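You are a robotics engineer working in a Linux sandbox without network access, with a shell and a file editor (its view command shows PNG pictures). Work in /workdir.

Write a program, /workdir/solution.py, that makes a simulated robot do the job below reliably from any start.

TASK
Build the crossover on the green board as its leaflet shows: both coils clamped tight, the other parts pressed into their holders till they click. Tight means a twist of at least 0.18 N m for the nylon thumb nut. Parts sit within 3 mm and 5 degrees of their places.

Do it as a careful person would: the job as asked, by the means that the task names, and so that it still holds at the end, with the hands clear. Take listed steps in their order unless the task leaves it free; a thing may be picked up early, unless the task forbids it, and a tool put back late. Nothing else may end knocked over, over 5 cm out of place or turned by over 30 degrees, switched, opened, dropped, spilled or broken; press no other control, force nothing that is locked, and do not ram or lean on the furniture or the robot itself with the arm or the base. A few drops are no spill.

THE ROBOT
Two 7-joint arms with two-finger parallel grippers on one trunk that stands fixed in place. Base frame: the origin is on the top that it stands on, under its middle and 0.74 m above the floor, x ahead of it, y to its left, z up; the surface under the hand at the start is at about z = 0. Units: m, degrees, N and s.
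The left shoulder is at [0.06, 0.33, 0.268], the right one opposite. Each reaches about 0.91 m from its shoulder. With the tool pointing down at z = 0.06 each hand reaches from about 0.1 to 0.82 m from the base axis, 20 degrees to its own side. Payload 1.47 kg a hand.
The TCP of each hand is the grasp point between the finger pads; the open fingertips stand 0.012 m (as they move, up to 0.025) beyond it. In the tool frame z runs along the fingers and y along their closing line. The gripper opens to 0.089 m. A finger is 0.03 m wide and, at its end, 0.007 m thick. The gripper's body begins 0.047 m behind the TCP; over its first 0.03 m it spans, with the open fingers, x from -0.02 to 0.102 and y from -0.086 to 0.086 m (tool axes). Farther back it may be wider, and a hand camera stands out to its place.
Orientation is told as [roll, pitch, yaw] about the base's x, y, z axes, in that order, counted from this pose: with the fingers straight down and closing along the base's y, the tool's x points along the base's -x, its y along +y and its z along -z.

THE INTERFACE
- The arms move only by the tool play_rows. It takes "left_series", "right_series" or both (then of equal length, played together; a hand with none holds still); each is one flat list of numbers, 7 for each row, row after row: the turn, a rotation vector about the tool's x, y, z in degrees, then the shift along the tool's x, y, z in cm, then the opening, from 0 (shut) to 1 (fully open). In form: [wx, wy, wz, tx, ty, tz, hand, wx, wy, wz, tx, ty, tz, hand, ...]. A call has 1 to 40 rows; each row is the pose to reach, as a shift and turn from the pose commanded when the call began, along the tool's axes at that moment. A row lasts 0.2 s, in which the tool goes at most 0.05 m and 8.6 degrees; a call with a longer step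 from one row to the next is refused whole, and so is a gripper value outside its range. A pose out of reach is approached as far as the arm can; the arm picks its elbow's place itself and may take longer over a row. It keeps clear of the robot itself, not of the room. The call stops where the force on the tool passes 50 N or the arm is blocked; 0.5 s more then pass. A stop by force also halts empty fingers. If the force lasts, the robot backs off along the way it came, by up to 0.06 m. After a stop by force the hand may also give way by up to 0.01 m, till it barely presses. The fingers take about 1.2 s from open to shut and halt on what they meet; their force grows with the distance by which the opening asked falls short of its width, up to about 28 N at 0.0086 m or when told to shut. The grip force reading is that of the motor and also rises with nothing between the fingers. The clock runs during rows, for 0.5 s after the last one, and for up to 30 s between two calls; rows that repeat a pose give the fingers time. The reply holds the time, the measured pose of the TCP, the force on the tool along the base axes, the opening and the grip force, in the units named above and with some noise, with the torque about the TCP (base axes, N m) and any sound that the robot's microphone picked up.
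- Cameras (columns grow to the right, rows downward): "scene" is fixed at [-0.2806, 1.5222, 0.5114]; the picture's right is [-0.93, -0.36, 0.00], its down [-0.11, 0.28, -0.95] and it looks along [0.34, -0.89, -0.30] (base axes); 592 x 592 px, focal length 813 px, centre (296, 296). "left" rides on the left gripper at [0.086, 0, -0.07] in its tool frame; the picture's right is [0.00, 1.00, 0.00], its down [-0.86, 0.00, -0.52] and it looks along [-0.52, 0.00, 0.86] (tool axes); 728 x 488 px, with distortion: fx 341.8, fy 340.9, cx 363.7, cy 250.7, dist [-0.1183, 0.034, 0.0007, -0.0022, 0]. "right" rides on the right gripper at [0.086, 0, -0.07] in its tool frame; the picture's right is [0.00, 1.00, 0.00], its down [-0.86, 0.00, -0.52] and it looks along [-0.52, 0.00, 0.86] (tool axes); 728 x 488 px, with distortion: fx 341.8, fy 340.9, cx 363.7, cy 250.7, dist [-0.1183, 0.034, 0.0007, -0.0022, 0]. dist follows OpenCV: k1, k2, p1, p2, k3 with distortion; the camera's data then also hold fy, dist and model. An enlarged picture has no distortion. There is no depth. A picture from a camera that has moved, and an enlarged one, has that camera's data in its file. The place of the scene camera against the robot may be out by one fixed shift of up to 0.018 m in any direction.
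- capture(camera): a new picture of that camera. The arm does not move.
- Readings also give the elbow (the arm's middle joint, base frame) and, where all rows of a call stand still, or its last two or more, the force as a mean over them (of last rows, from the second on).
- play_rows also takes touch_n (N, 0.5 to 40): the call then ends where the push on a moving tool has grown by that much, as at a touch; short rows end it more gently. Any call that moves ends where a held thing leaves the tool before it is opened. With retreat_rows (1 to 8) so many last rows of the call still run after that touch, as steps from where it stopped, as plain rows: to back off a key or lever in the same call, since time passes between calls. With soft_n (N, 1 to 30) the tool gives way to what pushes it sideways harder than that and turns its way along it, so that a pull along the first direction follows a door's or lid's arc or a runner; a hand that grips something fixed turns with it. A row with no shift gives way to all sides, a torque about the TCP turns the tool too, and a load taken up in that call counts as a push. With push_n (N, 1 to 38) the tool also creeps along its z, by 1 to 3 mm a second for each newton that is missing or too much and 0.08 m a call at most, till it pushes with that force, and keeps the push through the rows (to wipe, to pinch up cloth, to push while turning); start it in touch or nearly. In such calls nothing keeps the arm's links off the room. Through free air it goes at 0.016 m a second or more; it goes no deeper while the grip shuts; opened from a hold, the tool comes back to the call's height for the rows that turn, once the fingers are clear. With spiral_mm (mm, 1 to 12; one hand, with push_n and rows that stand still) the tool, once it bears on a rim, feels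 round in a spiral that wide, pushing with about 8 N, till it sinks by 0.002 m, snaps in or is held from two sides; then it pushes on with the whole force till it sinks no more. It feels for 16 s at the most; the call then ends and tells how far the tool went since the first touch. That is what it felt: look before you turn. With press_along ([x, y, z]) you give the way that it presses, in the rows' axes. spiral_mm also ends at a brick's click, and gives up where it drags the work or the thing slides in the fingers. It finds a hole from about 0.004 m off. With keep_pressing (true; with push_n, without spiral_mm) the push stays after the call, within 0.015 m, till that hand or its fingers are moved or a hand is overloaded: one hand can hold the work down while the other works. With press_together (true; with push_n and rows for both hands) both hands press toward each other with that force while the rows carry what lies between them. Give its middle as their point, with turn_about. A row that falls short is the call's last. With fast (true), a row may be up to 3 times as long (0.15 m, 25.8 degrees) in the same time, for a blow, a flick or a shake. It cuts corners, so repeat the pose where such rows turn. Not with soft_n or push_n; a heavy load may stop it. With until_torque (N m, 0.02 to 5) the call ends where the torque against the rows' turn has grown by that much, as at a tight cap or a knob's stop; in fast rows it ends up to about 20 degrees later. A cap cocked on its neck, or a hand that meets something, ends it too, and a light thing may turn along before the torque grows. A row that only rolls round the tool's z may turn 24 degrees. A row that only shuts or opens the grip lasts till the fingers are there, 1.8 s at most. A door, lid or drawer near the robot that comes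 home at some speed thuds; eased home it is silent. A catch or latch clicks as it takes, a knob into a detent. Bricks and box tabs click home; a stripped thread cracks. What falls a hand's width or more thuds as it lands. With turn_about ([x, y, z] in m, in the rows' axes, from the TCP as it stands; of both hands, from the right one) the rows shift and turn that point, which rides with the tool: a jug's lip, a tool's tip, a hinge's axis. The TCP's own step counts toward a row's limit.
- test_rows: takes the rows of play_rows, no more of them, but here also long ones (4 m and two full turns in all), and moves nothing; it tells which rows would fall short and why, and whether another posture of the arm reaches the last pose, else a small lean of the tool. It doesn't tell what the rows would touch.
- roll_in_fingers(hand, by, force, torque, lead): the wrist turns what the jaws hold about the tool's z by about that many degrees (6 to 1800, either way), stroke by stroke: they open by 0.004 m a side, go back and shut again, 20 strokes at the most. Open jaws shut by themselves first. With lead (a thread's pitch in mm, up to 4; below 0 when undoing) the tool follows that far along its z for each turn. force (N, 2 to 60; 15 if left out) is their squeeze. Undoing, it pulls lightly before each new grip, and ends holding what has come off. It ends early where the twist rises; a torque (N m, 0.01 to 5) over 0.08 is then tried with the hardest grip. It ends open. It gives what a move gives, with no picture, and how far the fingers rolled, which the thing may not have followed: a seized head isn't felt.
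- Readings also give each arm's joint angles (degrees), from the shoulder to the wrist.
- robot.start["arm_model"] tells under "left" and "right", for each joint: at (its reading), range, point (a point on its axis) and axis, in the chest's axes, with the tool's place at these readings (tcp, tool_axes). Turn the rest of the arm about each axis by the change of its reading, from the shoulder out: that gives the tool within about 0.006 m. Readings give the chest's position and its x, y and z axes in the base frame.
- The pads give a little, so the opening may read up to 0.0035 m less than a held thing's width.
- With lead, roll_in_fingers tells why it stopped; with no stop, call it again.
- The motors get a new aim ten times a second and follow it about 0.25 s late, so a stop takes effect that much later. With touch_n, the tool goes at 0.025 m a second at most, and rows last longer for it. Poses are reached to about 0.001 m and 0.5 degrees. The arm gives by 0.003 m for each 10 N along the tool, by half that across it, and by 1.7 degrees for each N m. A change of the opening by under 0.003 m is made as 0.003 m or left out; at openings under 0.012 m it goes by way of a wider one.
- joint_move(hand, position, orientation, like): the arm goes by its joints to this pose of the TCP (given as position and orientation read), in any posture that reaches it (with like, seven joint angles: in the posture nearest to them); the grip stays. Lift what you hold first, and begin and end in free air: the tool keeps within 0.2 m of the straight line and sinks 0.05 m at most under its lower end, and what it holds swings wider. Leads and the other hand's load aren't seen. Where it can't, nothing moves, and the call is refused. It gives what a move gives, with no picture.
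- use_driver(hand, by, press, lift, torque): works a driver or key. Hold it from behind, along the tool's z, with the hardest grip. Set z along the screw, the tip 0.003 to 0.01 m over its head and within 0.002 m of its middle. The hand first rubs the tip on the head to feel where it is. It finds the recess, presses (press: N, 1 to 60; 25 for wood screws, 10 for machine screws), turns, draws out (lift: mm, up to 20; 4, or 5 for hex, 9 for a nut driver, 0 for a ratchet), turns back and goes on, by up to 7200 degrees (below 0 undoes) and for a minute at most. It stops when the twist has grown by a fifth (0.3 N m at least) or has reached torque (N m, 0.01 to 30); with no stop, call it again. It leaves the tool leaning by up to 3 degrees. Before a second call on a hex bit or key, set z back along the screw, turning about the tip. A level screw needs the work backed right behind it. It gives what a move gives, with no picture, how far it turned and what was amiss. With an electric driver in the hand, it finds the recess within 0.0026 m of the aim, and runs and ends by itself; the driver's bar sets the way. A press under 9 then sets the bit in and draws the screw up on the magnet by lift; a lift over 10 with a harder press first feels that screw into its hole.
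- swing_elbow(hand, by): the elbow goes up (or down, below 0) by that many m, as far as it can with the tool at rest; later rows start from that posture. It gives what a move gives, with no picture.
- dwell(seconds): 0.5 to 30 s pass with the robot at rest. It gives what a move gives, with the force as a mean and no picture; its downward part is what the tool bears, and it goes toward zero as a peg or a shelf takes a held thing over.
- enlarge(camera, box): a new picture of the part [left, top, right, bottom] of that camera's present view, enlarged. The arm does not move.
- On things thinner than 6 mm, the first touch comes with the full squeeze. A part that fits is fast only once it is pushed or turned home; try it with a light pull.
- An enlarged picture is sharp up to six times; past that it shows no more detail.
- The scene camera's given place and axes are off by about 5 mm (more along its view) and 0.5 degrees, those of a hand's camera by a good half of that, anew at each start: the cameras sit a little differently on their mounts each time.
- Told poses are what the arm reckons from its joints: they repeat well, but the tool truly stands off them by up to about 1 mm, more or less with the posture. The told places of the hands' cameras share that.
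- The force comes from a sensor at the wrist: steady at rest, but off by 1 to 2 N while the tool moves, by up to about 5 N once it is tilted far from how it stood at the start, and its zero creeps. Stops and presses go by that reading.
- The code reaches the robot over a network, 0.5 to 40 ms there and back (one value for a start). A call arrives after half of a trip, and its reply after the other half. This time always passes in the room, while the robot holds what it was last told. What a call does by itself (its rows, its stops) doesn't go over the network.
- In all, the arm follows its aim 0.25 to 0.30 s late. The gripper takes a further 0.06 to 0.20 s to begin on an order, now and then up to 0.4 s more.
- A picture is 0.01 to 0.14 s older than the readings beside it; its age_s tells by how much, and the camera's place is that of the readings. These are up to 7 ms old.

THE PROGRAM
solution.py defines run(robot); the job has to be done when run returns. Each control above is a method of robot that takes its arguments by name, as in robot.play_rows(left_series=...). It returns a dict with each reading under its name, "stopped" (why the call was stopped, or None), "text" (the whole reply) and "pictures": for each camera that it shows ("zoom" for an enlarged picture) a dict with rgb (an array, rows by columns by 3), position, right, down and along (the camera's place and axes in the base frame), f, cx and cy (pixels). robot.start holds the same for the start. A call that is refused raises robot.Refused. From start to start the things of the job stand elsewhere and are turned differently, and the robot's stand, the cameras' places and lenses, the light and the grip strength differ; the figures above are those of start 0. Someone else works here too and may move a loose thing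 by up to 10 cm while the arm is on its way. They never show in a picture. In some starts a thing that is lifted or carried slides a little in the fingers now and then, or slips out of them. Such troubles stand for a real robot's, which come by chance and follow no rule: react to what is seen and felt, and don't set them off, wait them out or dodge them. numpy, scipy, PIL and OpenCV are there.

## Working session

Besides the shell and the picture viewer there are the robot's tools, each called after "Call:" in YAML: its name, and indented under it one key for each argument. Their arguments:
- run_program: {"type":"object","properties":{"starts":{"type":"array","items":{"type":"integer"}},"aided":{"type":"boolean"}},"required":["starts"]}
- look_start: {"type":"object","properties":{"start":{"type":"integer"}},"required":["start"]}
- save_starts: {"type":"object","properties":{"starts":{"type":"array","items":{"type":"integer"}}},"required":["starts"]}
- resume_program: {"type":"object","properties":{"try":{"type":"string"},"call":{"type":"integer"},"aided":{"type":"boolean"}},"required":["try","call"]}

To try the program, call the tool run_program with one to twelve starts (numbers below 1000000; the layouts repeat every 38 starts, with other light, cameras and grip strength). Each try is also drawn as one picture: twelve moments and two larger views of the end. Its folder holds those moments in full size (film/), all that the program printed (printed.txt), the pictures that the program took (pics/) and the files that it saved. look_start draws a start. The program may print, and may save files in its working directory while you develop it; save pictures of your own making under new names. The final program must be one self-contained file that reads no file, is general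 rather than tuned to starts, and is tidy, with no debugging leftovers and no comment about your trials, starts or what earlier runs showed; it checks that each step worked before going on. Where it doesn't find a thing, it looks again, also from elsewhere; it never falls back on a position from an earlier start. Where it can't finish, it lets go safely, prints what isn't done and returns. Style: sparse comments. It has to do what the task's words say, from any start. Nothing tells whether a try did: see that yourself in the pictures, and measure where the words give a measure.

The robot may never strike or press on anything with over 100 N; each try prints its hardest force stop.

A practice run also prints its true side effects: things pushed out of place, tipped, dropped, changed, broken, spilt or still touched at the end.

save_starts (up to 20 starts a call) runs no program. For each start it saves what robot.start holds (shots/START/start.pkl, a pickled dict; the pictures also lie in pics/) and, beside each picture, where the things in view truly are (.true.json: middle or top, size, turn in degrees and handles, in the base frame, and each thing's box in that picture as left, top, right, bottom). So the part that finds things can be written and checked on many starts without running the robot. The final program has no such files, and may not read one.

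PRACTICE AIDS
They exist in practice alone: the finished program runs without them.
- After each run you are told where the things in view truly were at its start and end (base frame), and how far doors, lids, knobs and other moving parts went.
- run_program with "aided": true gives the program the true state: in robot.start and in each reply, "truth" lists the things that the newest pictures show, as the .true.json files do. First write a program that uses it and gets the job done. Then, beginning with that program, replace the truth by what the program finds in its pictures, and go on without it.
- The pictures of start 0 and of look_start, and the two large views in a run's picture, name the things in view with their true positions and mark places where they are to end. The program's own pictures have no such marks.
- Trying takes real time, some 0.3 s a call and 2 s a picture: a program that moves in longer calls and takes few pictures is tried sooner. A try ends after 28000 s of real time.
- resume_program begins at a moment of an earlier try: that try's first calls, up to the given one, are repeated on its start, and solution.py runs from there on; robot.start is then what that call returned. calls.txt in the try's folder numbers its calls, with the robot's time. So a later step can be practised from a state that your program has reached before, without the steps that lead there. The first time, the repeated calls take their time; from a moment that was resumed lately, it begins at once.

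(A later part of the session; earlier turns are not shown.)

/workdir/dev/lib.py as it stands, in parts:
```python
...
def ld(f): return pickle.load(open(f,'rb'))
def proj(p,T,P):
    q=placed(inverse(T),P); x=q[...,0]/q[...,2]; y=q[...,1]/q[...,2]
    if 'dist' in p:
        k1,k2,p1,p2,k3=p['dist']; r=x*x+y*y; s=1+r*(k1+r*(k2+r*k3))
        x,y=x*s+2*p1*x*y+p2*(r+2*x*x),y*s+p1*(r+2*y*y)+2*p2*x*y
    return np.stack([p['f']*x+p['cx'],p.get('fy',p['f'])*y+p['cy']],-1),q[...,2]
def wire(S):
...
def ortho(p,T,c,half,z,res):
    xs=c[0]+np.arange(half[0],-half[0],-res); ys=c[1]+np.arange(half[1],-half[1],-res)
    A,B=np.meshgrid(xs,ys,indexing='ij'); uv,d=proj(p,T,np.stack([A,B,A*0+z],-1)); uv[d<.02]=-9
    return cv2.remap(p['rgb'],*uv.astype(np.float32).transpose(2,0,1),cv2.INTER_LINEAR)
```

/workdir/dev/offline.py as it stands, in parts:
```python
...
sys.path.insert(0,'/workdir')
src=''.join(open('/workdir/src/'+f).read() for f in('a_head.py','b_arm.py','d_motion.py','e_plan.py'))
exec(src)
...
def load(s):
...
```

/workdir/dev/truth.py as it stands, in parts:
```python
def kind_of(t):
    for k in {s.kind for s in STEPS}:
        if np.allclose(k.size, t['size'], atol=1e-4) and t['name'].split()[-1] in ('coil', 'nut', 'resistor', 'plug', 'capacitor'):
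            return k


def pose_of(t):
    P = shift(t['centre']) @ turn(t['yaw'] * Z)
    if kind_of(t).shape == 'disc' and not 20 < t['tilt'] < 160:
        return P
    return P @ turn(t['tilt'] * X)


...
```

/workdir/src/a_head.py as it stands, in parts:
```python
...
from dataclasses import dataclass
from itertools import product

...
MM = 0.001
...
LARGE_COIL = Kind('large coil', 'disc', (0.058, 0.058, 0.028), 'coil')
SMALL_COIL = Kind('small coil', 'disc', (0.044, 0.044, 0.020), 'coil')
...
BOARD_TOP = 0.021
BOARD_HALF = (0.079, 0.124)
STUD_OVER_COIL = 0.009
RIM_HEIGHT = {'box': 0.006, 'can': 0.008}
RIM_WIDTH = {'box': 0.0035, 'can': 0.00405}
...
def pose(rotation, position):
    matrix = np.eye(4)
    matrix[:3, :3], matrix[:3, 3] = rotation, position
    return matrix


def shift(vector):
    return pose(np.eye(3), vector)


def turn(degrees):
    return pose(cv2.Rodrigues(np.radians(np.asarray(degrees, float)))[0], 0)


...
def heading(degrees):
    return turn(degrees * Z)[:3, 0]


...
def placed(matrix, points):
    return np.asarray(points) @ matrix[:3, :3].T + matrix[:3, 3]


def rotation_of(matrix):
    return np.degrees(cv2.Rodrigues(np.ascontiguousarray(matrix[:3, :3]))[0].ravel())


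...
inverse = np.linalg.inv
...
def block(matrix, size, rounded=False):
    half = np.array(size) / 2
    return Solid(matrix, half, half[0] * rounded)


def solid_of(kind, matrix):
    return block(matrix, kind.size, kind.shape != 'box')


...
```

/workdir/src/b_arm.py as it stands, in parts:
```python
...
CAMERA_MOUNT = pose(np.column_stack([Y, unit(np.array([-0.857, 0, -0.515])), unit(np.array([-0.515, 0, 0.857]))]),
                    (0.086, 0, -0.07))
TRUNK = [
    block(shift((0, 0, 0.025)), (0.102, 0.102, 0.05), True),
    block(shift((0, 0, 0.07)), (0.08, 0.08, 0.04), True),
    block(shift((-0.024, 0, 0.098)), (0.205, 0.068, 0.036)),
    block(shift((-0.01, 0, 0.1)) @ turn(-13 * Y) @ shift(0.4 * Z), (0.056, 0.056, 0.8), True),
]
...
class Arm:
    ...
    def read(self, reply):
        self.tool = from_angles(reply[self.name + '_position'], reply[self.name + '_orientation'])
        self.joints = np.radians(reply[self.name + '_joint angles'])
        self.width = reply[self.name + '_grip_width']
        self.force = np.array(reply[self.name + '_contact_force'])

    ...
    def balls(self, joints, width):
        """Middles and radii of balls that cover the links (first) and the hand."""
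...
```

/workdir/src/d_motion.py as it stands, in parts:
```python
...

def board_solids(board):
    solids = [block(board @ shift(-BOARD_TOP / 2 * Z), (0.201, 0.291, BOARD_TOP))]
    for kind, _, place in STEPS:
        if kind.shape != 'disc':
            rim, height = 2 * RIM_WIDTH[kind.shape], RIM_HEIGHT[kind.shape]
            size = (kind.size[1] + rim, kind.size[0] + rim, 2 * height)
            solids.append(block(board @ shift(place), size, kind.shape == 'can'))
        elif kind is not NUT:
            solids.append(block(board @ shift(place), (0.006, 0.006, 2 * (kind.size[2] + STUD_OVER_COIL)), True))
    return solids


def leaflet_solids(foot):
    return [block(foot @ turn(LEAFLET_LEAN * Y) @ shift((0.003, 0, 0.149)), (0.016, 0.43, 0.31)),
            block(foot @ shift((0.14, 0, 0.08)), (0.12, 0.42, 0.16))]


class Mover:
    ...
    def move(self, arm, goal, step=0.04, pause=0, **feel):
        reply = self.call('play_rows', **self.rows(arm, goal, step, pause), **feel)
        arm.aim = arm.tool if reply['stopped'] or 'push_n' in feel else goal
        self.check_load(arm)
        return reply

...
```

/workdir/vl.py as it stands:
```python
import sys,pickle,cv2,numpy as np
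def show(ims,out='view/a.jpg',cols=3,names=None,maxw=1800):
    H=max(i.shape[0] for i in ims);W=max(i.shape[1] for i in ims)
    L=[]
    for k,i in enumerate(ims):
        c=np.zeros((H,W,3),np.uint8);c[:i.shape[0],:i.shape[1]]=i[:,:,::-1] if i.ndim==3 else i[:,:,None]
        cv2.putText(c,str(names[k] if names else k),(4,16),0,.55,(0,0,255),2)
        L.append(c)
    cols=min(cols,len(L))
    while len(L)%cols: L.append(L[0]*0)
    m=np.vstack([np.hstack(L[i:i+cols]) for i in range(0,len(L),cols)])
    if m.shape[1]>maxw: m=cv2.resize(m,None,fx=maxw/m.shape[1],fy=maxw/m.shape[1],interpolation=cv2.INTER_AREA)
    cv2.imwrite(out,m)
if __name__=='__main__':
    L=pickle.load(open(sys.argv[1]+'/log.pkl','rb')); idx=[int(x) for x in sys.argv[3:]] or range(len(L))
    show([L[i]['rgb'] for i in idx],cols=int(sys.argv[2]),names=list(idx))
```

```bash
cd /workdir && cat > /tmp/c.py <<'E'
exec(open('/workdir/dev/lib.py').read())
I=ld('dev/index.pkl')
for tag in ('seat','seatzoom','sightzoom'):
  for k in (0,40):
    d=ld([i[0] for i in I if i[1]==tag][k]);p=d['pic'];T=pose(np.c_[p['right'],p['down'],p['along']],p['position']); E=inverse(d['tool']@CAMERA_MOUNT)@T
    print(tag,p['rgb'].shape,p['f'],p['cx'],p['cy'],rotation_of(E),E[:3,3]*1000)
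# colour clouds of the parts, relative to the table
out={}
import collections
C=collections.defaultdict(list)
for s in ['020_start1']+['021_start%d'%k for k in (0,2,3,4,5,6,7,8,9,10,11,12)]:
  for f in [i[0] for i in I if s+'/' in i[0] and i[1] in('survey','sight')]:
    d=ld(f);p=d['pic'];T=d['tool']@CAMERA_MOUNT;L=np.log(p['rgb']+12.)
    for t in d['truth']:
        k=kind_of(t)
        if not k or t['centre'][2]>.02: continue
        S=solid_of(k,pose_of(t)); uv,z=proj(p,T,np.vstack(wire(S)))
        if uv.min()<15 or uv[:,0].max()>710 or uv[:,1].max()>290: continue
        m=np.zeros((488,728),np.uint8);cv2.fillConvexPoly(m,cv2.convexHull(uv.round().astype(np.int32)),1)
        inn=cv2.erode(m,np.ones((7,7)))>0; ring=(cv2.dilate(m,np.ones((31,31)))>0)&~(cv2.dilate(m,np.ones((17,17)))>0)
        if inn.sum()<8: continue
        c=L[inn]-np.median(L[ring],0); c=c[np.random.permutation(len(c))[:40]]
        C[k.name].append(np.c_[c[:,0]-c[:,1],c[:,2]-c[:,1],c.max(1)])
ims=[];N=[]
for n,c in C.items():
    c=np.vstack(c); im=np.full((600,300,3),255,np.uint8)
    for v in np.arange(-1.5,1.6,.5):
        cv2.line(im,(int(120+v*100),0),(int(120+v*100),599),(200,200,200) if v else (0,160,0)); cv2.line(im,(0,int(150-v*100)),(299,int(150-v*100)),(200,200,200) if v else (0,160,0)); cv2.line(im,(0,int(420-v*100)),(299,int(420-v*100)),(200,200,200) if v else (0,160,0)) if v<1.2 else 0
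    x=np.clip(120+c[:,0]*100,0,299).astype(int); im[np.clip(150-c[:,1]*100,0,299).astype(int),x]=(0,0,160); im[np.clip(420-c[:,2]*100,300,599).astype(int),x]=(160,0,0)
    ims.append(im);N.append(n)
show(ims,cols=5,names=N)
E
python3 /tmp/c.py
```

```text
seat (488, 728, 3) 341.8 363.7 250.7 [-0.086 -0.15   0.023] [-0.337  0.428  0.723]
seat (488, 728, 3) 341.8 363.7 250.7 [-0.119 -0.002 -0.102] [1.83  0.436 0.2  ]
seatzoom (485, 728, 3) 662.0 362.2 120.4 [-0.086 -0.15   0.023] [-0.337  0.428  0.723]
seatzoom (485, 728, 3) 662.0 362.2 120.4 [-0.112 -0.006 -0.103] [1.83  0.436 0.2  ]
sightzoom (485, 728, 3) 903.2 362.5 244.6 [-0.035 -0.1    0.047] [-0.785 -0.057  0.491]
sightzoom (485, 728, 3) 903.2 362.5 244.6 [-0.267 -0.047  0.042] [-0.31   0.228  0.894]
```

View /workdir/view/a.jpg

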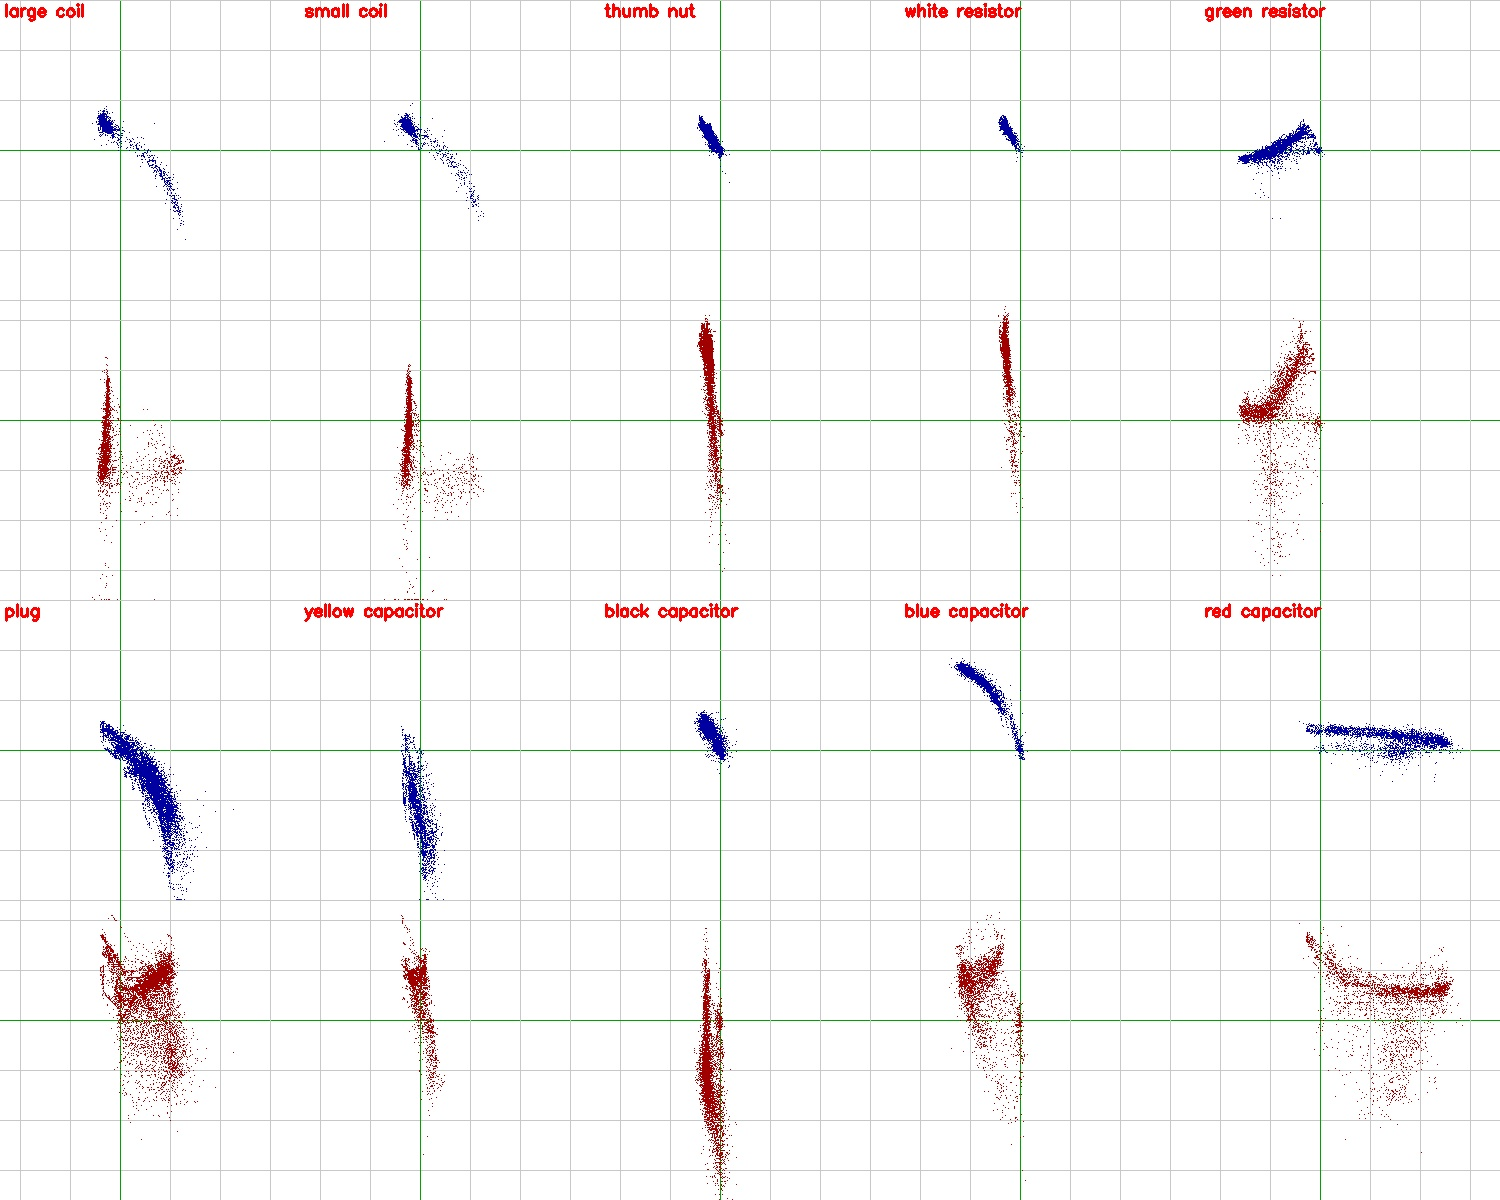

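```bash
cd /workdir && cat dev/fitboard.py | head -24; python3 - <<'E'
exec(open('dev/lib.py').read())
I=ld('dev/index.pkl')
F=[i[0] for i in I if i[1]=='board' and 'start4/' in i[0]]
d=ld(F[1]);B=[t for t in d['truth'] if t['name']=='crossover board'][0]['centre'];print(len(F),B)
a=ortho(d['pic'],d['tool']@CAMERA_MOUNT,B,(.11,.155),.021,.0004)
d=ld(F[4]);b=ortho(d['pic'],d['tool']@CAMERA_MOUNT,B,(.11,.155),.027,.0004)
show([a,b],cols=2)
E
```

```text
from vis0 import *
from scipy.optimize import least_squares
L=pickle.load(open(sys.argv[1]+'/log.pkl','rb'))[:14]
MOUNT=pose(np.array([[0,-.857,-.515],[1,0,0],[0,-.515,.857]]),[.086,0,-.07]); u,_,v=np.linalg.svd(MOUNT[:3,:3]); MOUNT[:3,:3]=u@v
H=dict(R1=(-6,-8,14,60),R2=(-50,-8,12,46),C3=(-23,78,22,42),C4=(-10,-87,16,32),IN=(-61,88,14,26),OUT=(-54,-88,14,26),C1=(48,12,30,0),C2=(48,-37,22,0))
names=list(H)
x0=np.r_[np.zeros(6),np.array([[H[n][0],H[n][1],24.,3.5] for n in names]).ravel(),18.,79,124,np.zeros(3*len(L))]
def model(x):
    P=[];N=[];I=[]
    for k,n in enumerate(names):
        cx,cy,z,m=x[6+4*k:10+4*k]; _,_,t,a=H[n]
        if a:
            for ax,(h1,h2) in enumerate(((t/2,a/2),(a/2,t/2))):
                for s in (-1,1):
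                    for f in np.linspace(-1,1,int(h2*1.2)):
                        p=[0,0];p[ax]=s*(h1+m);p[1-ax]=f*h2;nn=[0,0,0];nn[ax]=s
                        P.append([cx+p[0],cy+p[1],z]);N.append(nn);I.append(k)
        else:
            for an in np.linspace(0,2*np.pi,48,endpoint=False):
                c,s=np.cos(an),np.sin(an);P.append([cx+(t/2+m)*c,cy+(t/2+m)*s,z]);N.append([c,s,0]);I.append(k)
    z,hx,hy=x[38:41]
    for ax,(h1,h2,c) in enumerate(((hx,120,40),(hy,75,26))):
        for s in (-1,1):
            for f in np.linspace(-1,1,c):
6 [0.3, -0.03, 0.035]
```

View /workdir/view/a.jpg

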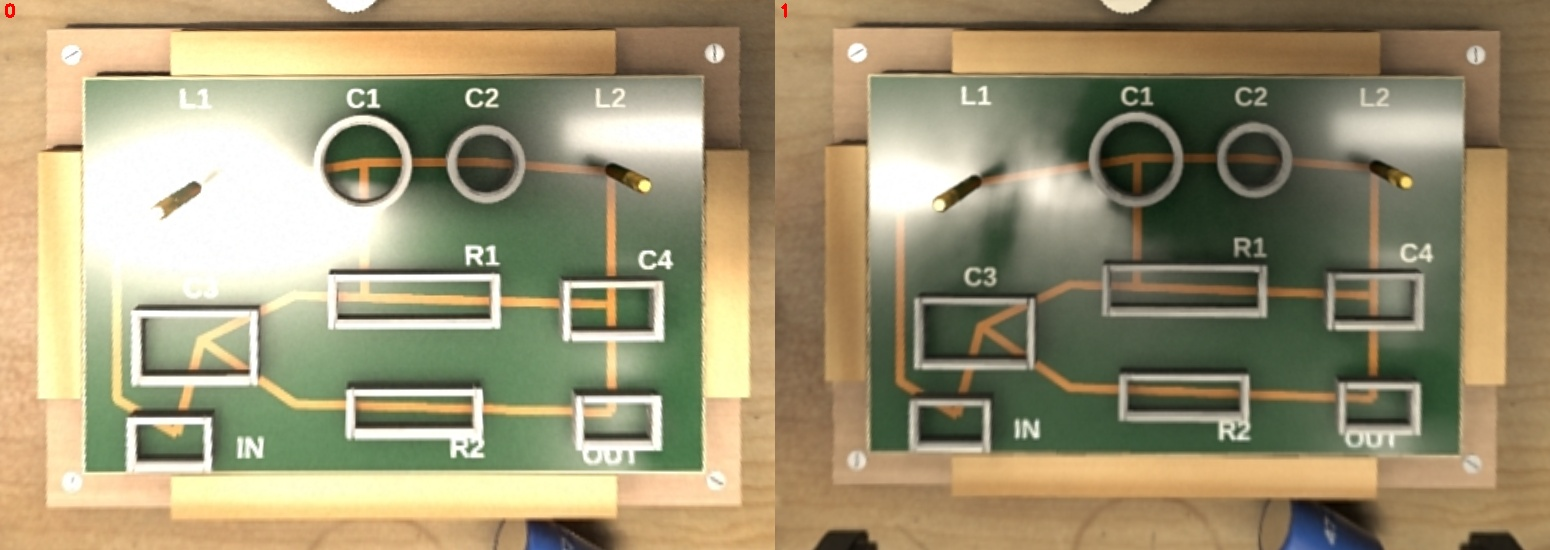

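```bash
cd /workdir && cat > src/c_vision.py <<'E'

# ---------------------------------------------------------------- pictures

MARGIN = 50
TABLE, GREY, GREEN, BLUE, RED, ORANGE, YELLOW = range(7)
# Each hue as logarithms of red and blue over green, counted from the table's.
PALETTE = {
    TABLE: [(0, 0), (0.04, -0.08)],
    GREY: [(-0.14, 0.25)],
    GREEN: [(-0.38, 0.07), (-0.7, -0.08)],
    BLUE: [(-0.3, 0.62), (-0.55, 0.82)],
    RED: [(0.3, 0.17), (0.7, 0.03), (1.2, 0.08)],
    ORANGE: [(0.27, -0.22), (0.45, -0.6), (0.52, -1.1)],
    YELLOW: [(-0.08, -0.45), (0, -0.8), (0.08, -1.2)],
}


def sample(image, pixels):
    grid = np.float32(pixels).reshape(-1, pixels.shape[-2], 2)
    values = cv2.remap(image, grid, None, cv2.INTER_LINEAR if image.dtype == np.float32 else cv2.INTER_NEAREST)
    return values.reshape(pixels.shape[:-1] + image.shape[2:])


def grown(mask, pixels):
    brush = cv2.getStructuringElement(cv2.MORPH_ELLIPSE, (2 * abs(pixels) + 1,) * 2)
    return (cv2.dilate if pixels > 0 else cv2.erode)(np.uint8(mask), brush) > 0


class View:
    """A picture from a hand's camera, without distortion."""

    def __init__(self, picture, arm, arms):
        self.arm, self.tool, rgb = arm, arm.tool, picture['rgb']
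        self.focal = np.array([picture['f'], picture.get('fy', picture['f'])])
        self.centre = np.array([picture['cx'], picture['cy']])
        self.filled = np.ones(rgb.shape[:2], np.uint8)
        if 'dist' in picture:
            lens = np.vstack([np.c_[np.diag(self.focal), self.centre], Z])
            size = tuple(side + 2 * MARGIN for side in rgb.shape[1::-1])
            maps = cv2.initUndistortRectifyMap(lens, np.array(picture['dist']), None,
                                               lens + np.outer(X + Y, MARGIN * Z), size, cv2.CV_32FC1)
            rgb = cv2.remap(rgb, *maps, cv2.INTER_CUBIC, borderMode=cv2.BORDER_REPLICATE)
            self.filled, self.centre = cv2.remap(self.filled, *maps, cv2.INTER_NEAREST), self.centre + MARGIN
        self.tones = cv2.GaussianBlur(np.log(np.float32(rgb) + 12), (0, 0), 0.8)
        self.balls = [each.balls(each.joints[None], each.width) for each in arms]

    @property
    def camera(self):
        return self.tool @ self.arm.mount

    @property
    def eye(self):
        return self.camera[:3, 3]

    def project(self, points):
        local = placed(inverse(self.camera), points)
        return local[..., :2] / np.maximum(local[..., 2:], 0.01) * self.focal + self.centre

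    def on_level(self, pixels, height):
        rays = np.insert((pixels - self.centre) / self.focal, 2, 1, -1) @ self.camera[:3, :3].T
        return self.eye + rays * (height - self.eye[2]) / np.minimum(rays[..., 2:], -0.01)

    def cover(self, solids):
        mask = np.zeros_like(self.filled)
        for solid in solids:
            points = placed(solid.pose, corners(solid))
            points = points[(points - self.eye) @ self.camera[:3, 2] > 0.02]
            if len(points) > 2:
                cv2.fillConvexPoly(mask, cv2.convexHull(np.int32(self.project(points) * 8)), 1, shift=3)
        return mask > 0

    @cached_property
    def shown(self):
        """Where the picture is not taken up by the robot."""
        mask = self.filled & ~self.cover(TRUNK)
        for middles, radii in self.balls:
            depths = (middles[0] - self.eye) @ self.camera[:3, 2]
            for pixel, radius, depth in zip(self.project(middles[0]), radii, depths):
                if depth > radius + 0.02:
                    cv2.circle(mask, np.int32(pixel), int(self.focal[0] * (radius + 2 * MM) / depth), 0, -1)
        return mask

    @cached_property
    def steps(self):
        """Gradients of the tones, with their angles doubled so that both ways across an edge count alike."""
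        right, down = (cv2.Sobel(self.tones, -1, *order, scale=1 / 8) for order in ((1, 0), (0, 1)))
        return np.dstack([(right ** 2 - down ** 2).mean(2), 2 * (right * down).mean(2)])

    @cached_property
    def steepness(self):
        return np.sqrt(cv2.magnitude(self.steps[..., 0], self.steps[..., 1]))

    @cached_property
    def edges(self):
        """A pyramid of the edges, in which weak and strong ones peak alike."""
        peaks = cv2.dilate(self.steepness, np.ones((5, 5), np.uint8))
        levels = [self.steps / (peaks[..., None] ** 2 + 0.018 ** 2)]
        while len(levels) < 5:
            levels.append(cv2.pyrDown(levels[-1]))
        return levels

    @cached_property
    def chroma(self):
        return self.tones[..., ::2] - self.tones[..., 1:2]

    @cached_property
    def hues(self):
        hues, colours = zip(*[(hue, colour) for hue, colours in PALETTE.items() for colour in colours])
        red, blue = cv2.split(self.chroma - self.arm.table_chroma)
        return np.uint8(hues)[np.argmin([(red - r) ** 2 + (blue - b) ** 2 for r, b in colours], 0)]

    @cached_property
    def light(self):
        """Brightness, counted from that of the table nearby."""
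        bright, table = self.tones.max(2), np.float32(self.hues == TABLE) + 1e-3
        sums = [cv2.GaussianBlur(cv2.resize(image, None, fx=1 / 8, fy=1 / 8, interpolation=cv2.INTER_AREA), (0, 0), 4)
                for image in (bright * table, table)]
        return bright - cv2.resize(sums[0] / sums[1], bright.shape[::-1])


# ---------------------------------------------------------------- fitting shapes to edges

def ring(radius, height, count=48):
    angles = np.linspace(0, 2 * np.pi, count + 1)
    return np.c_[radius * np.cos(angles), radius * np.sin(angles), np.full(count + 1, height)]


def corners(solid):
    if solid.round:
        return np.vstack([ring(solid.round, side * solid.half[2], 24) for side in (1, -1)])
    return np.array(list(product((1, -1), repeat=3))) * solid.half


def pieces(line):
    return np.stack([line[:-1], line[1:]], 1)


def straight(start, end, pitch):
    return pieces(np.linspace(start, end, int(np.linalg.norm(end - start) / pitch) + 4)[1:-1])


def outline(solid, eye, pitch=0.002):
    """The edges of a solid that face the eye, in short pieces."""
    eye, half, lines = placed(inverse(solid.pose), eye), solid.half, []
    if solid.round:
        for side in (1, -1):
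            arcs = pieces(ring(solid.round, side * half[2], int(2 * np.pi * solid.round / pitch) + 8))
            lines.append(arcs[(side * eye[2] > half[2]) | (arcs.mean(1)[:, :2] @ eye[:2] > solid.round ** 2)])
            swing = side * np.arccos(min(solid.round / np.hypot(*eye[:2]), 1))
            foot = solid.round * heading(np.degrees(np.arctan2(eye[1], eye[0]) + swing))
            lines.append(straight(foot - half * Z, foot + half * Z, pitch)[:None if swing else 0])
    else:
        for axis, *sides in product(range(3), (1, -1), (1, -1)):
            middle, way = np.roll((0, *sides), axis) * half, np.roll(X, axis) * half
            if (np.sign(middle) * eye > half).any():
                lines.append(straight(middle - way, middle + way, pitch))
    return placed(solid.pose, np.vstack(lines))


def part_edges(kind, matrix, eye):
    edges = outline(solid_of(kind, matrix), eye)
    if kind.shape == 'disc':
        side = np.sign((eye - matrix[:3, 3]) @ matrix[:3, 2])
        edges = np.vstack([edges, placed(matrix, pieces(ring(0.0033, side * kind.size[2] / 2, 12)))])
    return edges


def rims(board, margin=0.0):
    solids = []
    for kind, _, place in STEPS:
        if kind.shape != 'disc':
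            rim, height = 2 * (RIM_WIDTH[kind.shape] + margin), RIM_HEIGHT[kind.shape]
            size = (kind.size[1] + rim, kind.size[0] + rim, height)
            solids.append(block(board @ shift(place + height / 2 * Z), size, kind.shape == 'can'))
    return solids


def board_edges(board, eye):
    sheet = block(board, (*np.multiply(BOARD_HALF, 2), 0))
    mouths = [block(solid.pose @ shift(solid.half * Z), solid.half * (2, 2, 0), solid.round > 0) for solid in rims(board, -0.003)]
    tops = [outline(solid, placed(solid.pose, Z), 0.004) for solid in [sheet] + mouths]
    return np.vstack(tops + [outline(solid, eye, 0.004) for solid in rims(board)])


def evolve(merit, size, count, rounds):
    """The offset, in standard deviations, at which a merit is greatest."""
    random, mean, root = np.random.default_rng(0), np.zeros(size), np.eye(size)
    for number in range(rounds):
        tries = mean + random.normal(size=(count * (1 if number else 3), size)) @ root.T
        best = tries[np.argsort(-merit(tries, root))[:count // 8]]
        root = np.linalg.cholesky((best - mean).T @ (best - mean) / len(best) + 1e-8 * np.eye(size))
        mean = best.mean(0)
    return mean


def align(sights, spread, caution=0.003, count=160, rounds=16):
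    """Small moves that lay edges onto those in the pictures, and how well they then lie.

    A sight is a view, the edges' pieces and the frames in which they may move. For each frame the
    spread gives how far, as three shifts and three turns.
    """
    spread, fits = np.ravel(spread), []
    for view, edges, frames in sights:
        points, ends = edges.mean(1), view.project(edges)
        pixels, (right, down) = view.project(points), (ends[:, 1] - ends[:, 0]).T
        moves = [np.broadcast_to(axis, points.shape) if shifts else np.cross(np.radians(axis), points - matrix[:3, 3])
                 for matrix in frames for shifts in (True, False) for axis in matrix[:3, :3].T]
        slopes = [(view.project(points + 1e-3 * far * move) - pixels) * 1e3 for far, move in zip(spread, moves) if far]
        facing = np.c_[down ** 2 - right ** 2, -2 * right * down] / (np.hypot(right, down)[:, None] + 1e-6)
        if len(edges):
            fits.append((view, np.float32(pixels), np.float32(slopes).reshape(len(slopes), -1), np.float32(facing)))
    length = sum(np.linalg.norm(facing, axis=1).sum() for *_, facing in fits) + 1e-6

    def agreement(tries, root):
        total = np.zeros(len(tries))
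        for view, pixels, slopes, facing in fits:
            level = int(np.clip(np.log2(np.sqrt(((root.T @ slopes) ** 2).sum(0).mean()) + 1e-6), 0, 4))
            moved = pixels + (np.float32(tries) @ slopes).reshape(len(tries), -1, 2)
            total += sample(view.edges[level], moved / 2 ** level).reshape(len(tries), -1) @ facing.ravel() * 1.6 ** level
        return total / length

    size = np.count_nonzero(spread)
    best = evolve(lambda tries, root: agreement(tries, root) - caution * (tries ** 2).sum(1), size, count, rounds)
    offsets = np.zeros(len(spread))
    offsets[spread > 0] = best * spread[spread > 0]
    return [shift(row[:3]) @ turn(row[3:]) for row in offsets.reshape(-1, 6)], agreement(best[None], np.zeros((size, size)))[0]


def in_sight(view, edges, solids=()):
    return edges[sample(view.shown & ~view.cover(solids), view.project(edges.mean(1))) > 0]
E
python3 - <<'E'
p='/workdir/src/a_head.py'; s=open(p).read()
s=s.replace("from itertools import","from functools import cached_property\nfrom itertools import")
open(p,'w').write(s)
p='/workdir/src/d_motion.py'; s=open(p).read()
a=s.index("def board_solids"); b=s.index("def leaflet_solids")
s=s[:a]+'''def board_solids(board):
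    studs = [block(board @ shift(place), (0.006, 0.006, 2 * (kind.size[2] + STUD_OVER_COIL)), True)
             for kind, _, place in STEPS if kind in (LARGE_COIL, SMALL_COIL)]
    return [block(board @ shift(-BOARD_TOP / 2 * Z), (0.201, 0.291, BOARD_TOP))] + rims(board) + studs


'''+s[b:]
open(p,'w').write(s)
E
sed -i "s/'b_arm.py','d_motion.py'/'b_arm.py','c_vision.py','d_motion.py'/" dev/offline.py
cat >> dev/lib.py <<'E'
INDEX=ld('/workdir/dev/index.pkl')
STARTS=sorted({i[0].split('/')[3] for i in INDEX},key=lambda s:int(s.split('start')[1]))
def files(run,*tags,arm=None,kind=None): return [i[0] for i in INDEX if f'/{run}/' in i[0] and i[1] in tags and arm in(None,i[3]) and kind in(None,i[2])]
def arms_of(run):
    st=ld(f'/workdir/runs/{run}/start.pkl'); A=[Arm(n,st) for n in('left','right')]
    f=f'/workdir/runs/{run}/calib.pkl'
    if os.path.exists(f):
        for a,c in zip(A,ld(f)): a.__dict__.update(c)
    return A
def view_of(d,A):
    for a,q,w,t in zip(A,d['joints'],d['widths'],d['tools']): a.joints,a.width,a.tool=q,w,t
    v=View(d['pic'],A[d['arm']=='right'],A); v.d=d; return v
def seen_of(run): return json.load(open(f'/workdir/runs/{run}/seen.json'))
def true_board(run): return shift((*[t for t in seen_of(run) if t['name']=='crossover board'][0]['centre'][:2],BOARD_TOP))
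def rgb(v): return np.clip(np.exp(v.tones)-12,0,255).astype(np.uint8)
def paint(im,v,edges,col=(255,0,0),k=1):
    for a,b in (v.project(edges)*k+(k-1)/2).clip(-3000,3000): cv2.line(im,tuple((a*16).astype(int)),tuple((b*16).astype(int)),col,1,cv2.LINE_AA,4)
    return im
KINDS={s.kind.name:s.kind for s in STEPS}
E
cat > /tmp/cal.py <<'E'
exec(open('/workdir/dev/lib.py').read())
for run in STARTS[:int(sys.argv[1])]:
    A=arms_of(run); B0=true_board(run); out=[]
    for arm in A:
        arm.mount=CAMERA_MOUNT; t=time.time()
        V=[view_of(ld(f),A) for f in files(run,'board',arm=arm.name)]
        B=B0@shift((.002,-.002,0))
        for k in (1,.4):
            (m,c),q=align([(v,in_sight(v,board_edges(B,v.eye)),[B,v.camera]) for v in V],k*np.array([(.003,.003,0,0,0,.5),(.002,.002,.002,.3,.3,.3)]),0.0,240,26)
            B=B@m; arm.mount=arm.mount@inverse(c)
        E=inverse(CAMERA_MOUNT)@arm.mount
        print(run[4:],arm.name[0],len(V),'q%.2f'%q,'board',((B-B0)[:2,3]*1000).round(1),rotation_of(B)[2].round(2),'mount',(E[:3,3]*1000).round(1),rotation_of(E).round(2),'%.1fs'%(time.time()-t))
        out.append(dict(mount=arm.mount))
    pickle.dump(out,open(f'runs/{run}/calib.pkl','wb'))
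show([paint(rgb(v),v,in_sight(v,board_edges(B,v.eye)))//(2-v.shown[...,None]) for v in V[:2]],cols=2)
E
python3 /tmp/cal.py 13
```

```text
Traceback (most recent call last):
  File "/tmp/cal.py", line 9, in <module>
    (m,c),q=align([(v,in_sight(v,board_edges(B,v.eye)),[B,v.camera]) for v in V],k*np.array([(.003,.003,0,0,0,.5),(.002,.002,.002,.3,.3,.3)]),0.0,240,26)
                                 ~~~~~~~~~~~^^^^^^^^^
  File "/workdir/src/c_vision.py", line 181, in board_edges
    tops = [outline(solid, placed(solid.pose, Z), 0.004) for solid in [sheet] + mouths]
            ~~~~~~~^^^^^^^^^^^^^^^^^^^^^^^^^^^^^^^^^^^^^
  File "/workdir/src/c_vision.py", line 157, in outline
    return placed(solid.pose, np.vstack(lines))
                              ~~~~~~~~~^^^^^^^
ValueError: need at least one array to concatenate
```

View /workdir/view/a.jpg

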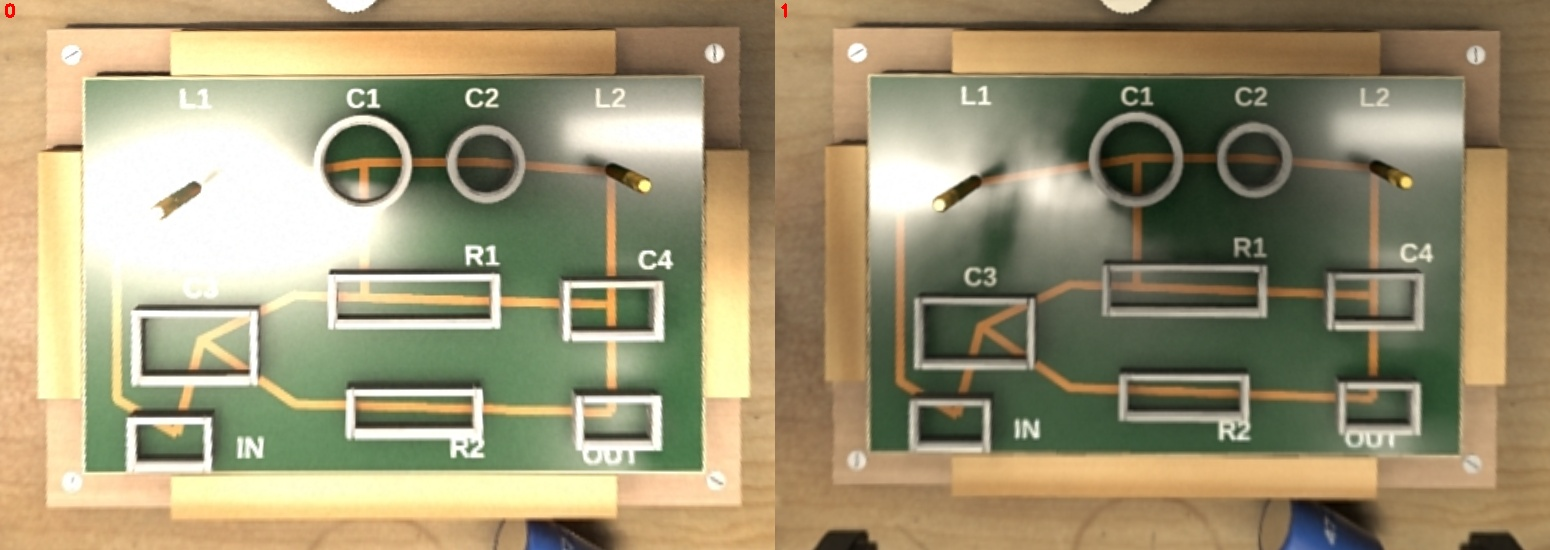

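```bash
cd /workdir && python3 - <<'E'
p='/workdir/src/c_vision.py'; s=open(p).read()
s=s.replace("""            middle, way = np.roll((0, *sides), axis) * half, np.roll(X, axis) * half
            if (np.sign(middle) * eye > half).any():
                lines.append(straight(middle - way, middle + way, pitch))""","""            outward, way = np.roll((0, *sides), axis), np.roll(X, axis)
            if (outward * eye > half).any():
                lines.append(straight((outward - way) * half, (outward + way) * half, pitch))""")
s=s.replace("np.arccos(min(solid.round / np.hypot(*eye[:2]), 1))","np.arccos(solid.round / max(np.hypot(*eye[:2]), solid.round))")
open(p,'w').write(s)
E
python3 /tmp/cal.py 13
```

```text
start0 l 3 q0.60 board [-0.2  0.1] 0.17 mount [-0.6  0.8 -4.7] [ 0.08 -0.13 -0.35] 1.1s
start0 r 3 q0.61 board [-0.   0.9] 0.14 mount [ 1.3 -3.2  2.1] [-0.13  0.14 -0.15] 0.7s
start1 l 3 q0.62 board [0.5 0.1] 0.47 mount [-0.7  1.7  0.4] [-0.01 -0.01 -0.42] 0.7s
start1 r 3 q0.58 board [0.1 0.2] 0.14 mount [-0.1  0.8 -3.1] [-0.08  0.15 -0.05] 0.7s
start2 l 3 q0.60 board [ 0.6 -0.2] -0.28 mount [ 1.8 -2.5 -5.4] [-0.03 -0.31  0.19] 0.6s
start2 r 3 q0.59 board [0.  0.1] 0.28 mount [-1.1  2.1 -4.7] [ 0.09  0.04 -0.15] 0.7s
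start3 l 3 q0.60 board [-0.1 -0.5] 0.02 mount [-1.5 -1.5  4.8] [ 0.04  0.1  -0.08] 0.6s
start3 r 3 q0.59 board [-0.2 -0.3] -0.65 mount [ 0.8 -0.8 -0.2] [-0.01 -0.19 -0.02] 0.6s
start4 l 3 q0.60 board [-0.1  0.4] 0.25 mount [-0.9  1.1 -5.2] [-0.36 -0.01 -0.5 ] 0.6s
start4 r 3 q0.59 board [-0.2 -0.2] 0.15 mount [-1.5  1.1 -1.4] [ 0.14 -0.14  0.03] 0.7s
start5 l 3 q0.60 board [0.1 0. ] 0.01 mount [ 1.7  0.9 -3. ] [-0.05 -0.1   0.07] 0.9s
start5 r 3 q0.60 board [-0.1  0. ] 0.7 mount [-1.9  4.3 -1.1] [-0.23  0.24 -0.4 ] 0.8s
start6 l 3 q0.60 board [-0.3 -0.1] 0.34 mount [-0.2  1.2  1.5] [ 0.16  0.15 -0.21] 0.7s
start6 r 3 q0.60 board [-0.2  0.1] 0.54 mount [3.6 0.8 2.1] [ 0.05  0.29 -0.68] 0.7s
start7 l 3 q0.59 board [-0.6  0.3] 0.22 mount [-2.  -0.   2.9] [ 0.09  0.13 -0.13] 0.8s
start7 r 3 q0.60 board [-0.1  0. ] 0.58 mount [-1.2  0.7 -7.4] [-0.5  -0.   -0.95] 0.7s
start8 l 3 q0.58 board [-1.7 -0.1] 0.06 mount [-1.3 -1.5 -2.4] [-0.53  0.47 -0.18] 0.7s
start8 r 3 q0.61 board [-0.2  0.3] 0.41 mount [-1.3  3.6 -1.4] [-0.24  0.57 -0.35] 0.7s
start9 l 3 q0.57 board [-0.1  0.1] 0.37 mount [-1.8  3.2 -3.7] [-0.43  0.19 -0.25] 0.8s
start9 r 3 q0.58 board [-0.3  0.2] -0.78 mount [ 0.2  2.6 -5. ] [ 0.05 -0.5   0.7 ] 0.7s
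start10 l 3 q0.58 board [-0.8 -0. ] -0.19 mount [-0.  -1.6 -2.8] [-0.21  0.02  0.22] 0.7s
start10 r 3 q0.61 board [-0.3  0.3] 0.01 mount [-2.4 -0.8 -1.5] [-0.19 -0.05  0.06] 0.7s
start11 l 3 q0.60 board [-0.1 -0.1] 0.07 mount [ 0.  -2.9 -3.5] [-0.22 -0.19 -0.14] 0.6s
start11 r 3 q0.61 board [ 0.8 -0.4] -0.06 mount [ 1.2  2.1 -2.4] [0.24 0.15 0.04] 0.6s
start12 l 3 q0.60 board [-0.1  0.2] 0.19 mount [ 1.7  1.3 -3.4] [-0.26  0.08 -0.12] 0.7s
start12 r 3 q0.60 board [ 0.8 -0.9] 0.33 mount [ 1.4 -0.4  0.7] [-0.09 -0.03 -0.44] 0.7s
```

View /workdir/view/a.jpg

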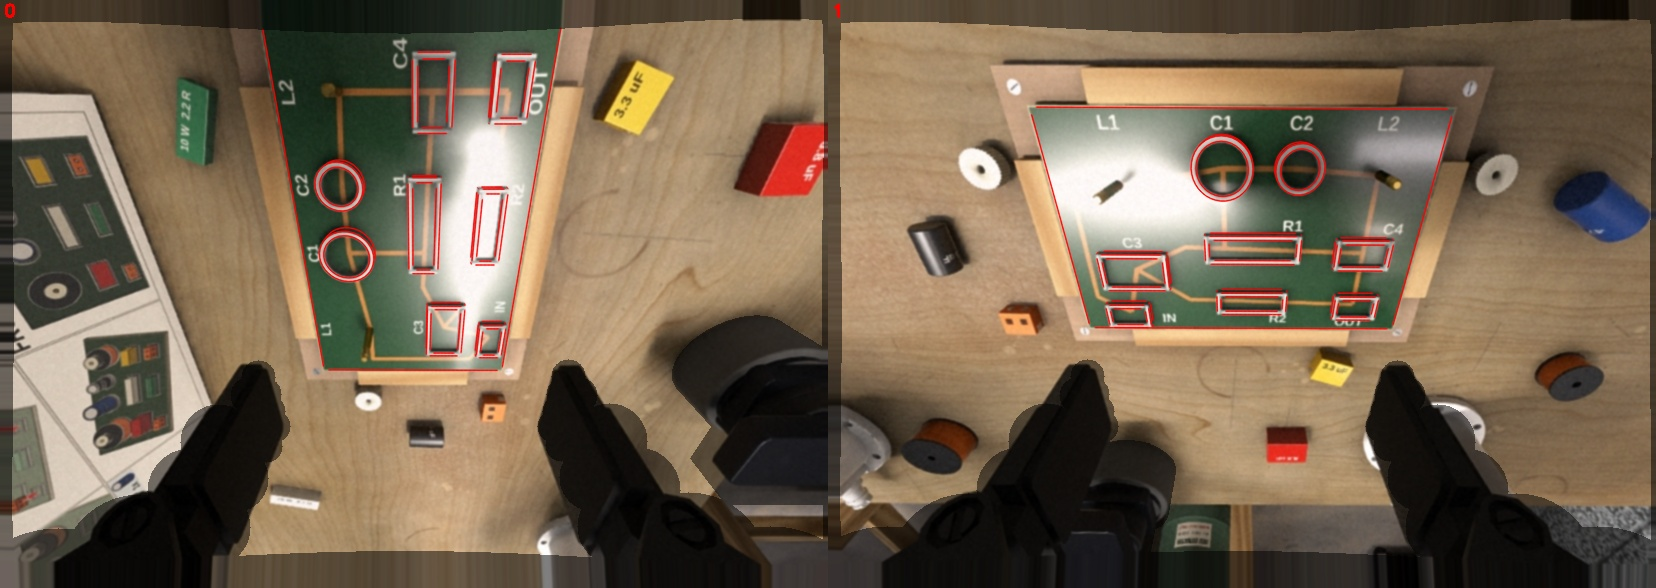

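```bash
cd /workdir && python3 - <<'E'
p='/workdir/src/c_vision.py'; s=open(p).read()
s=s.replace("""        self.balls = [each.balls(each.joints[None], each.width) for each in arms]""","""        self.balls = [each.balls(each.joints[None], each.width) for each in arms]
        self.fixed = TRUNK + arms[0].pedestal + arms[1].pedestal""").replace("~self.cover(TRUNK)","~self.cover(self.fixed)")
s+='''

# ---------------------------------------------------------------- finding things

def ground(xs, ys, pitch):
    return np.dstack(np.meshgrid(np.arange(*xs, pitch), np.arange(*ys, pitch), 0, indexing='ij'))


def readings(views, image, points):
    """What each view's image holds at some points; NaN where it does not show them."""
    values = []
    for view in views:
        pixels = view.project(points)
        value = np.float32(sample(image(view), pixels))
        value[sample(view.shown, pixels) == 0] = np.nan
        values.append(value)
    return np.array(values)


def share(values):
    """Mean over the views that show a point."""
    return np.nansum(values, 0) / np.maximum(np.isfinite(values).sum(0), 1)


def table_chroma(views):
    colours = readings(views, lambda view: view.chroma, ground((0.1, 0.45), (-0.35, 0.35), 0.01)).reshape(-1, 2)
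    middle = np.nanmedian(colours, 0)
    return np.median(colours[np.linalg.norm(colours - middle, axis=1) < 0.1], 0)
'''
open(p,'w').write(s)
E
cat > /tmp/h.py <<'E'
exec(open('/workdir/dev/lib.py').read())
COL=np.uint8([(190,160,110),(200,200,200),(0,200,0),(0,0,255),(255,0,0),(255,130,0),(255,255,0)])
ims=[]
for n,run in enumerate(STARTS):
    A=arms_of(run);out=ld(f'runs/{run}/calib.pkl')
    for arm,o in zip(A,out):
        V=[view_of(ld(f),A) for f in files(run,'survey',arm=arm.name)]
        arm.table_chroma=o['table_chroma']=table_chroma(V)
    pickle.dump(out,open(f'runs/{run}/calib.pkl','wb'))
    if n in(3,5,6,7,9,11):
        v=V[[2,0,1][n%3]]; ims.append((COL[v.hues]*np.exp(v.light.clip(-1,.25))[...,None]/(2-v.shown[...,None])).clip(0,255).astype(np.uint8)[30:480])
show(ims,cols=2,maxw=1700)
E
python3 /tmp/h.py
```

```text
(no output)
```

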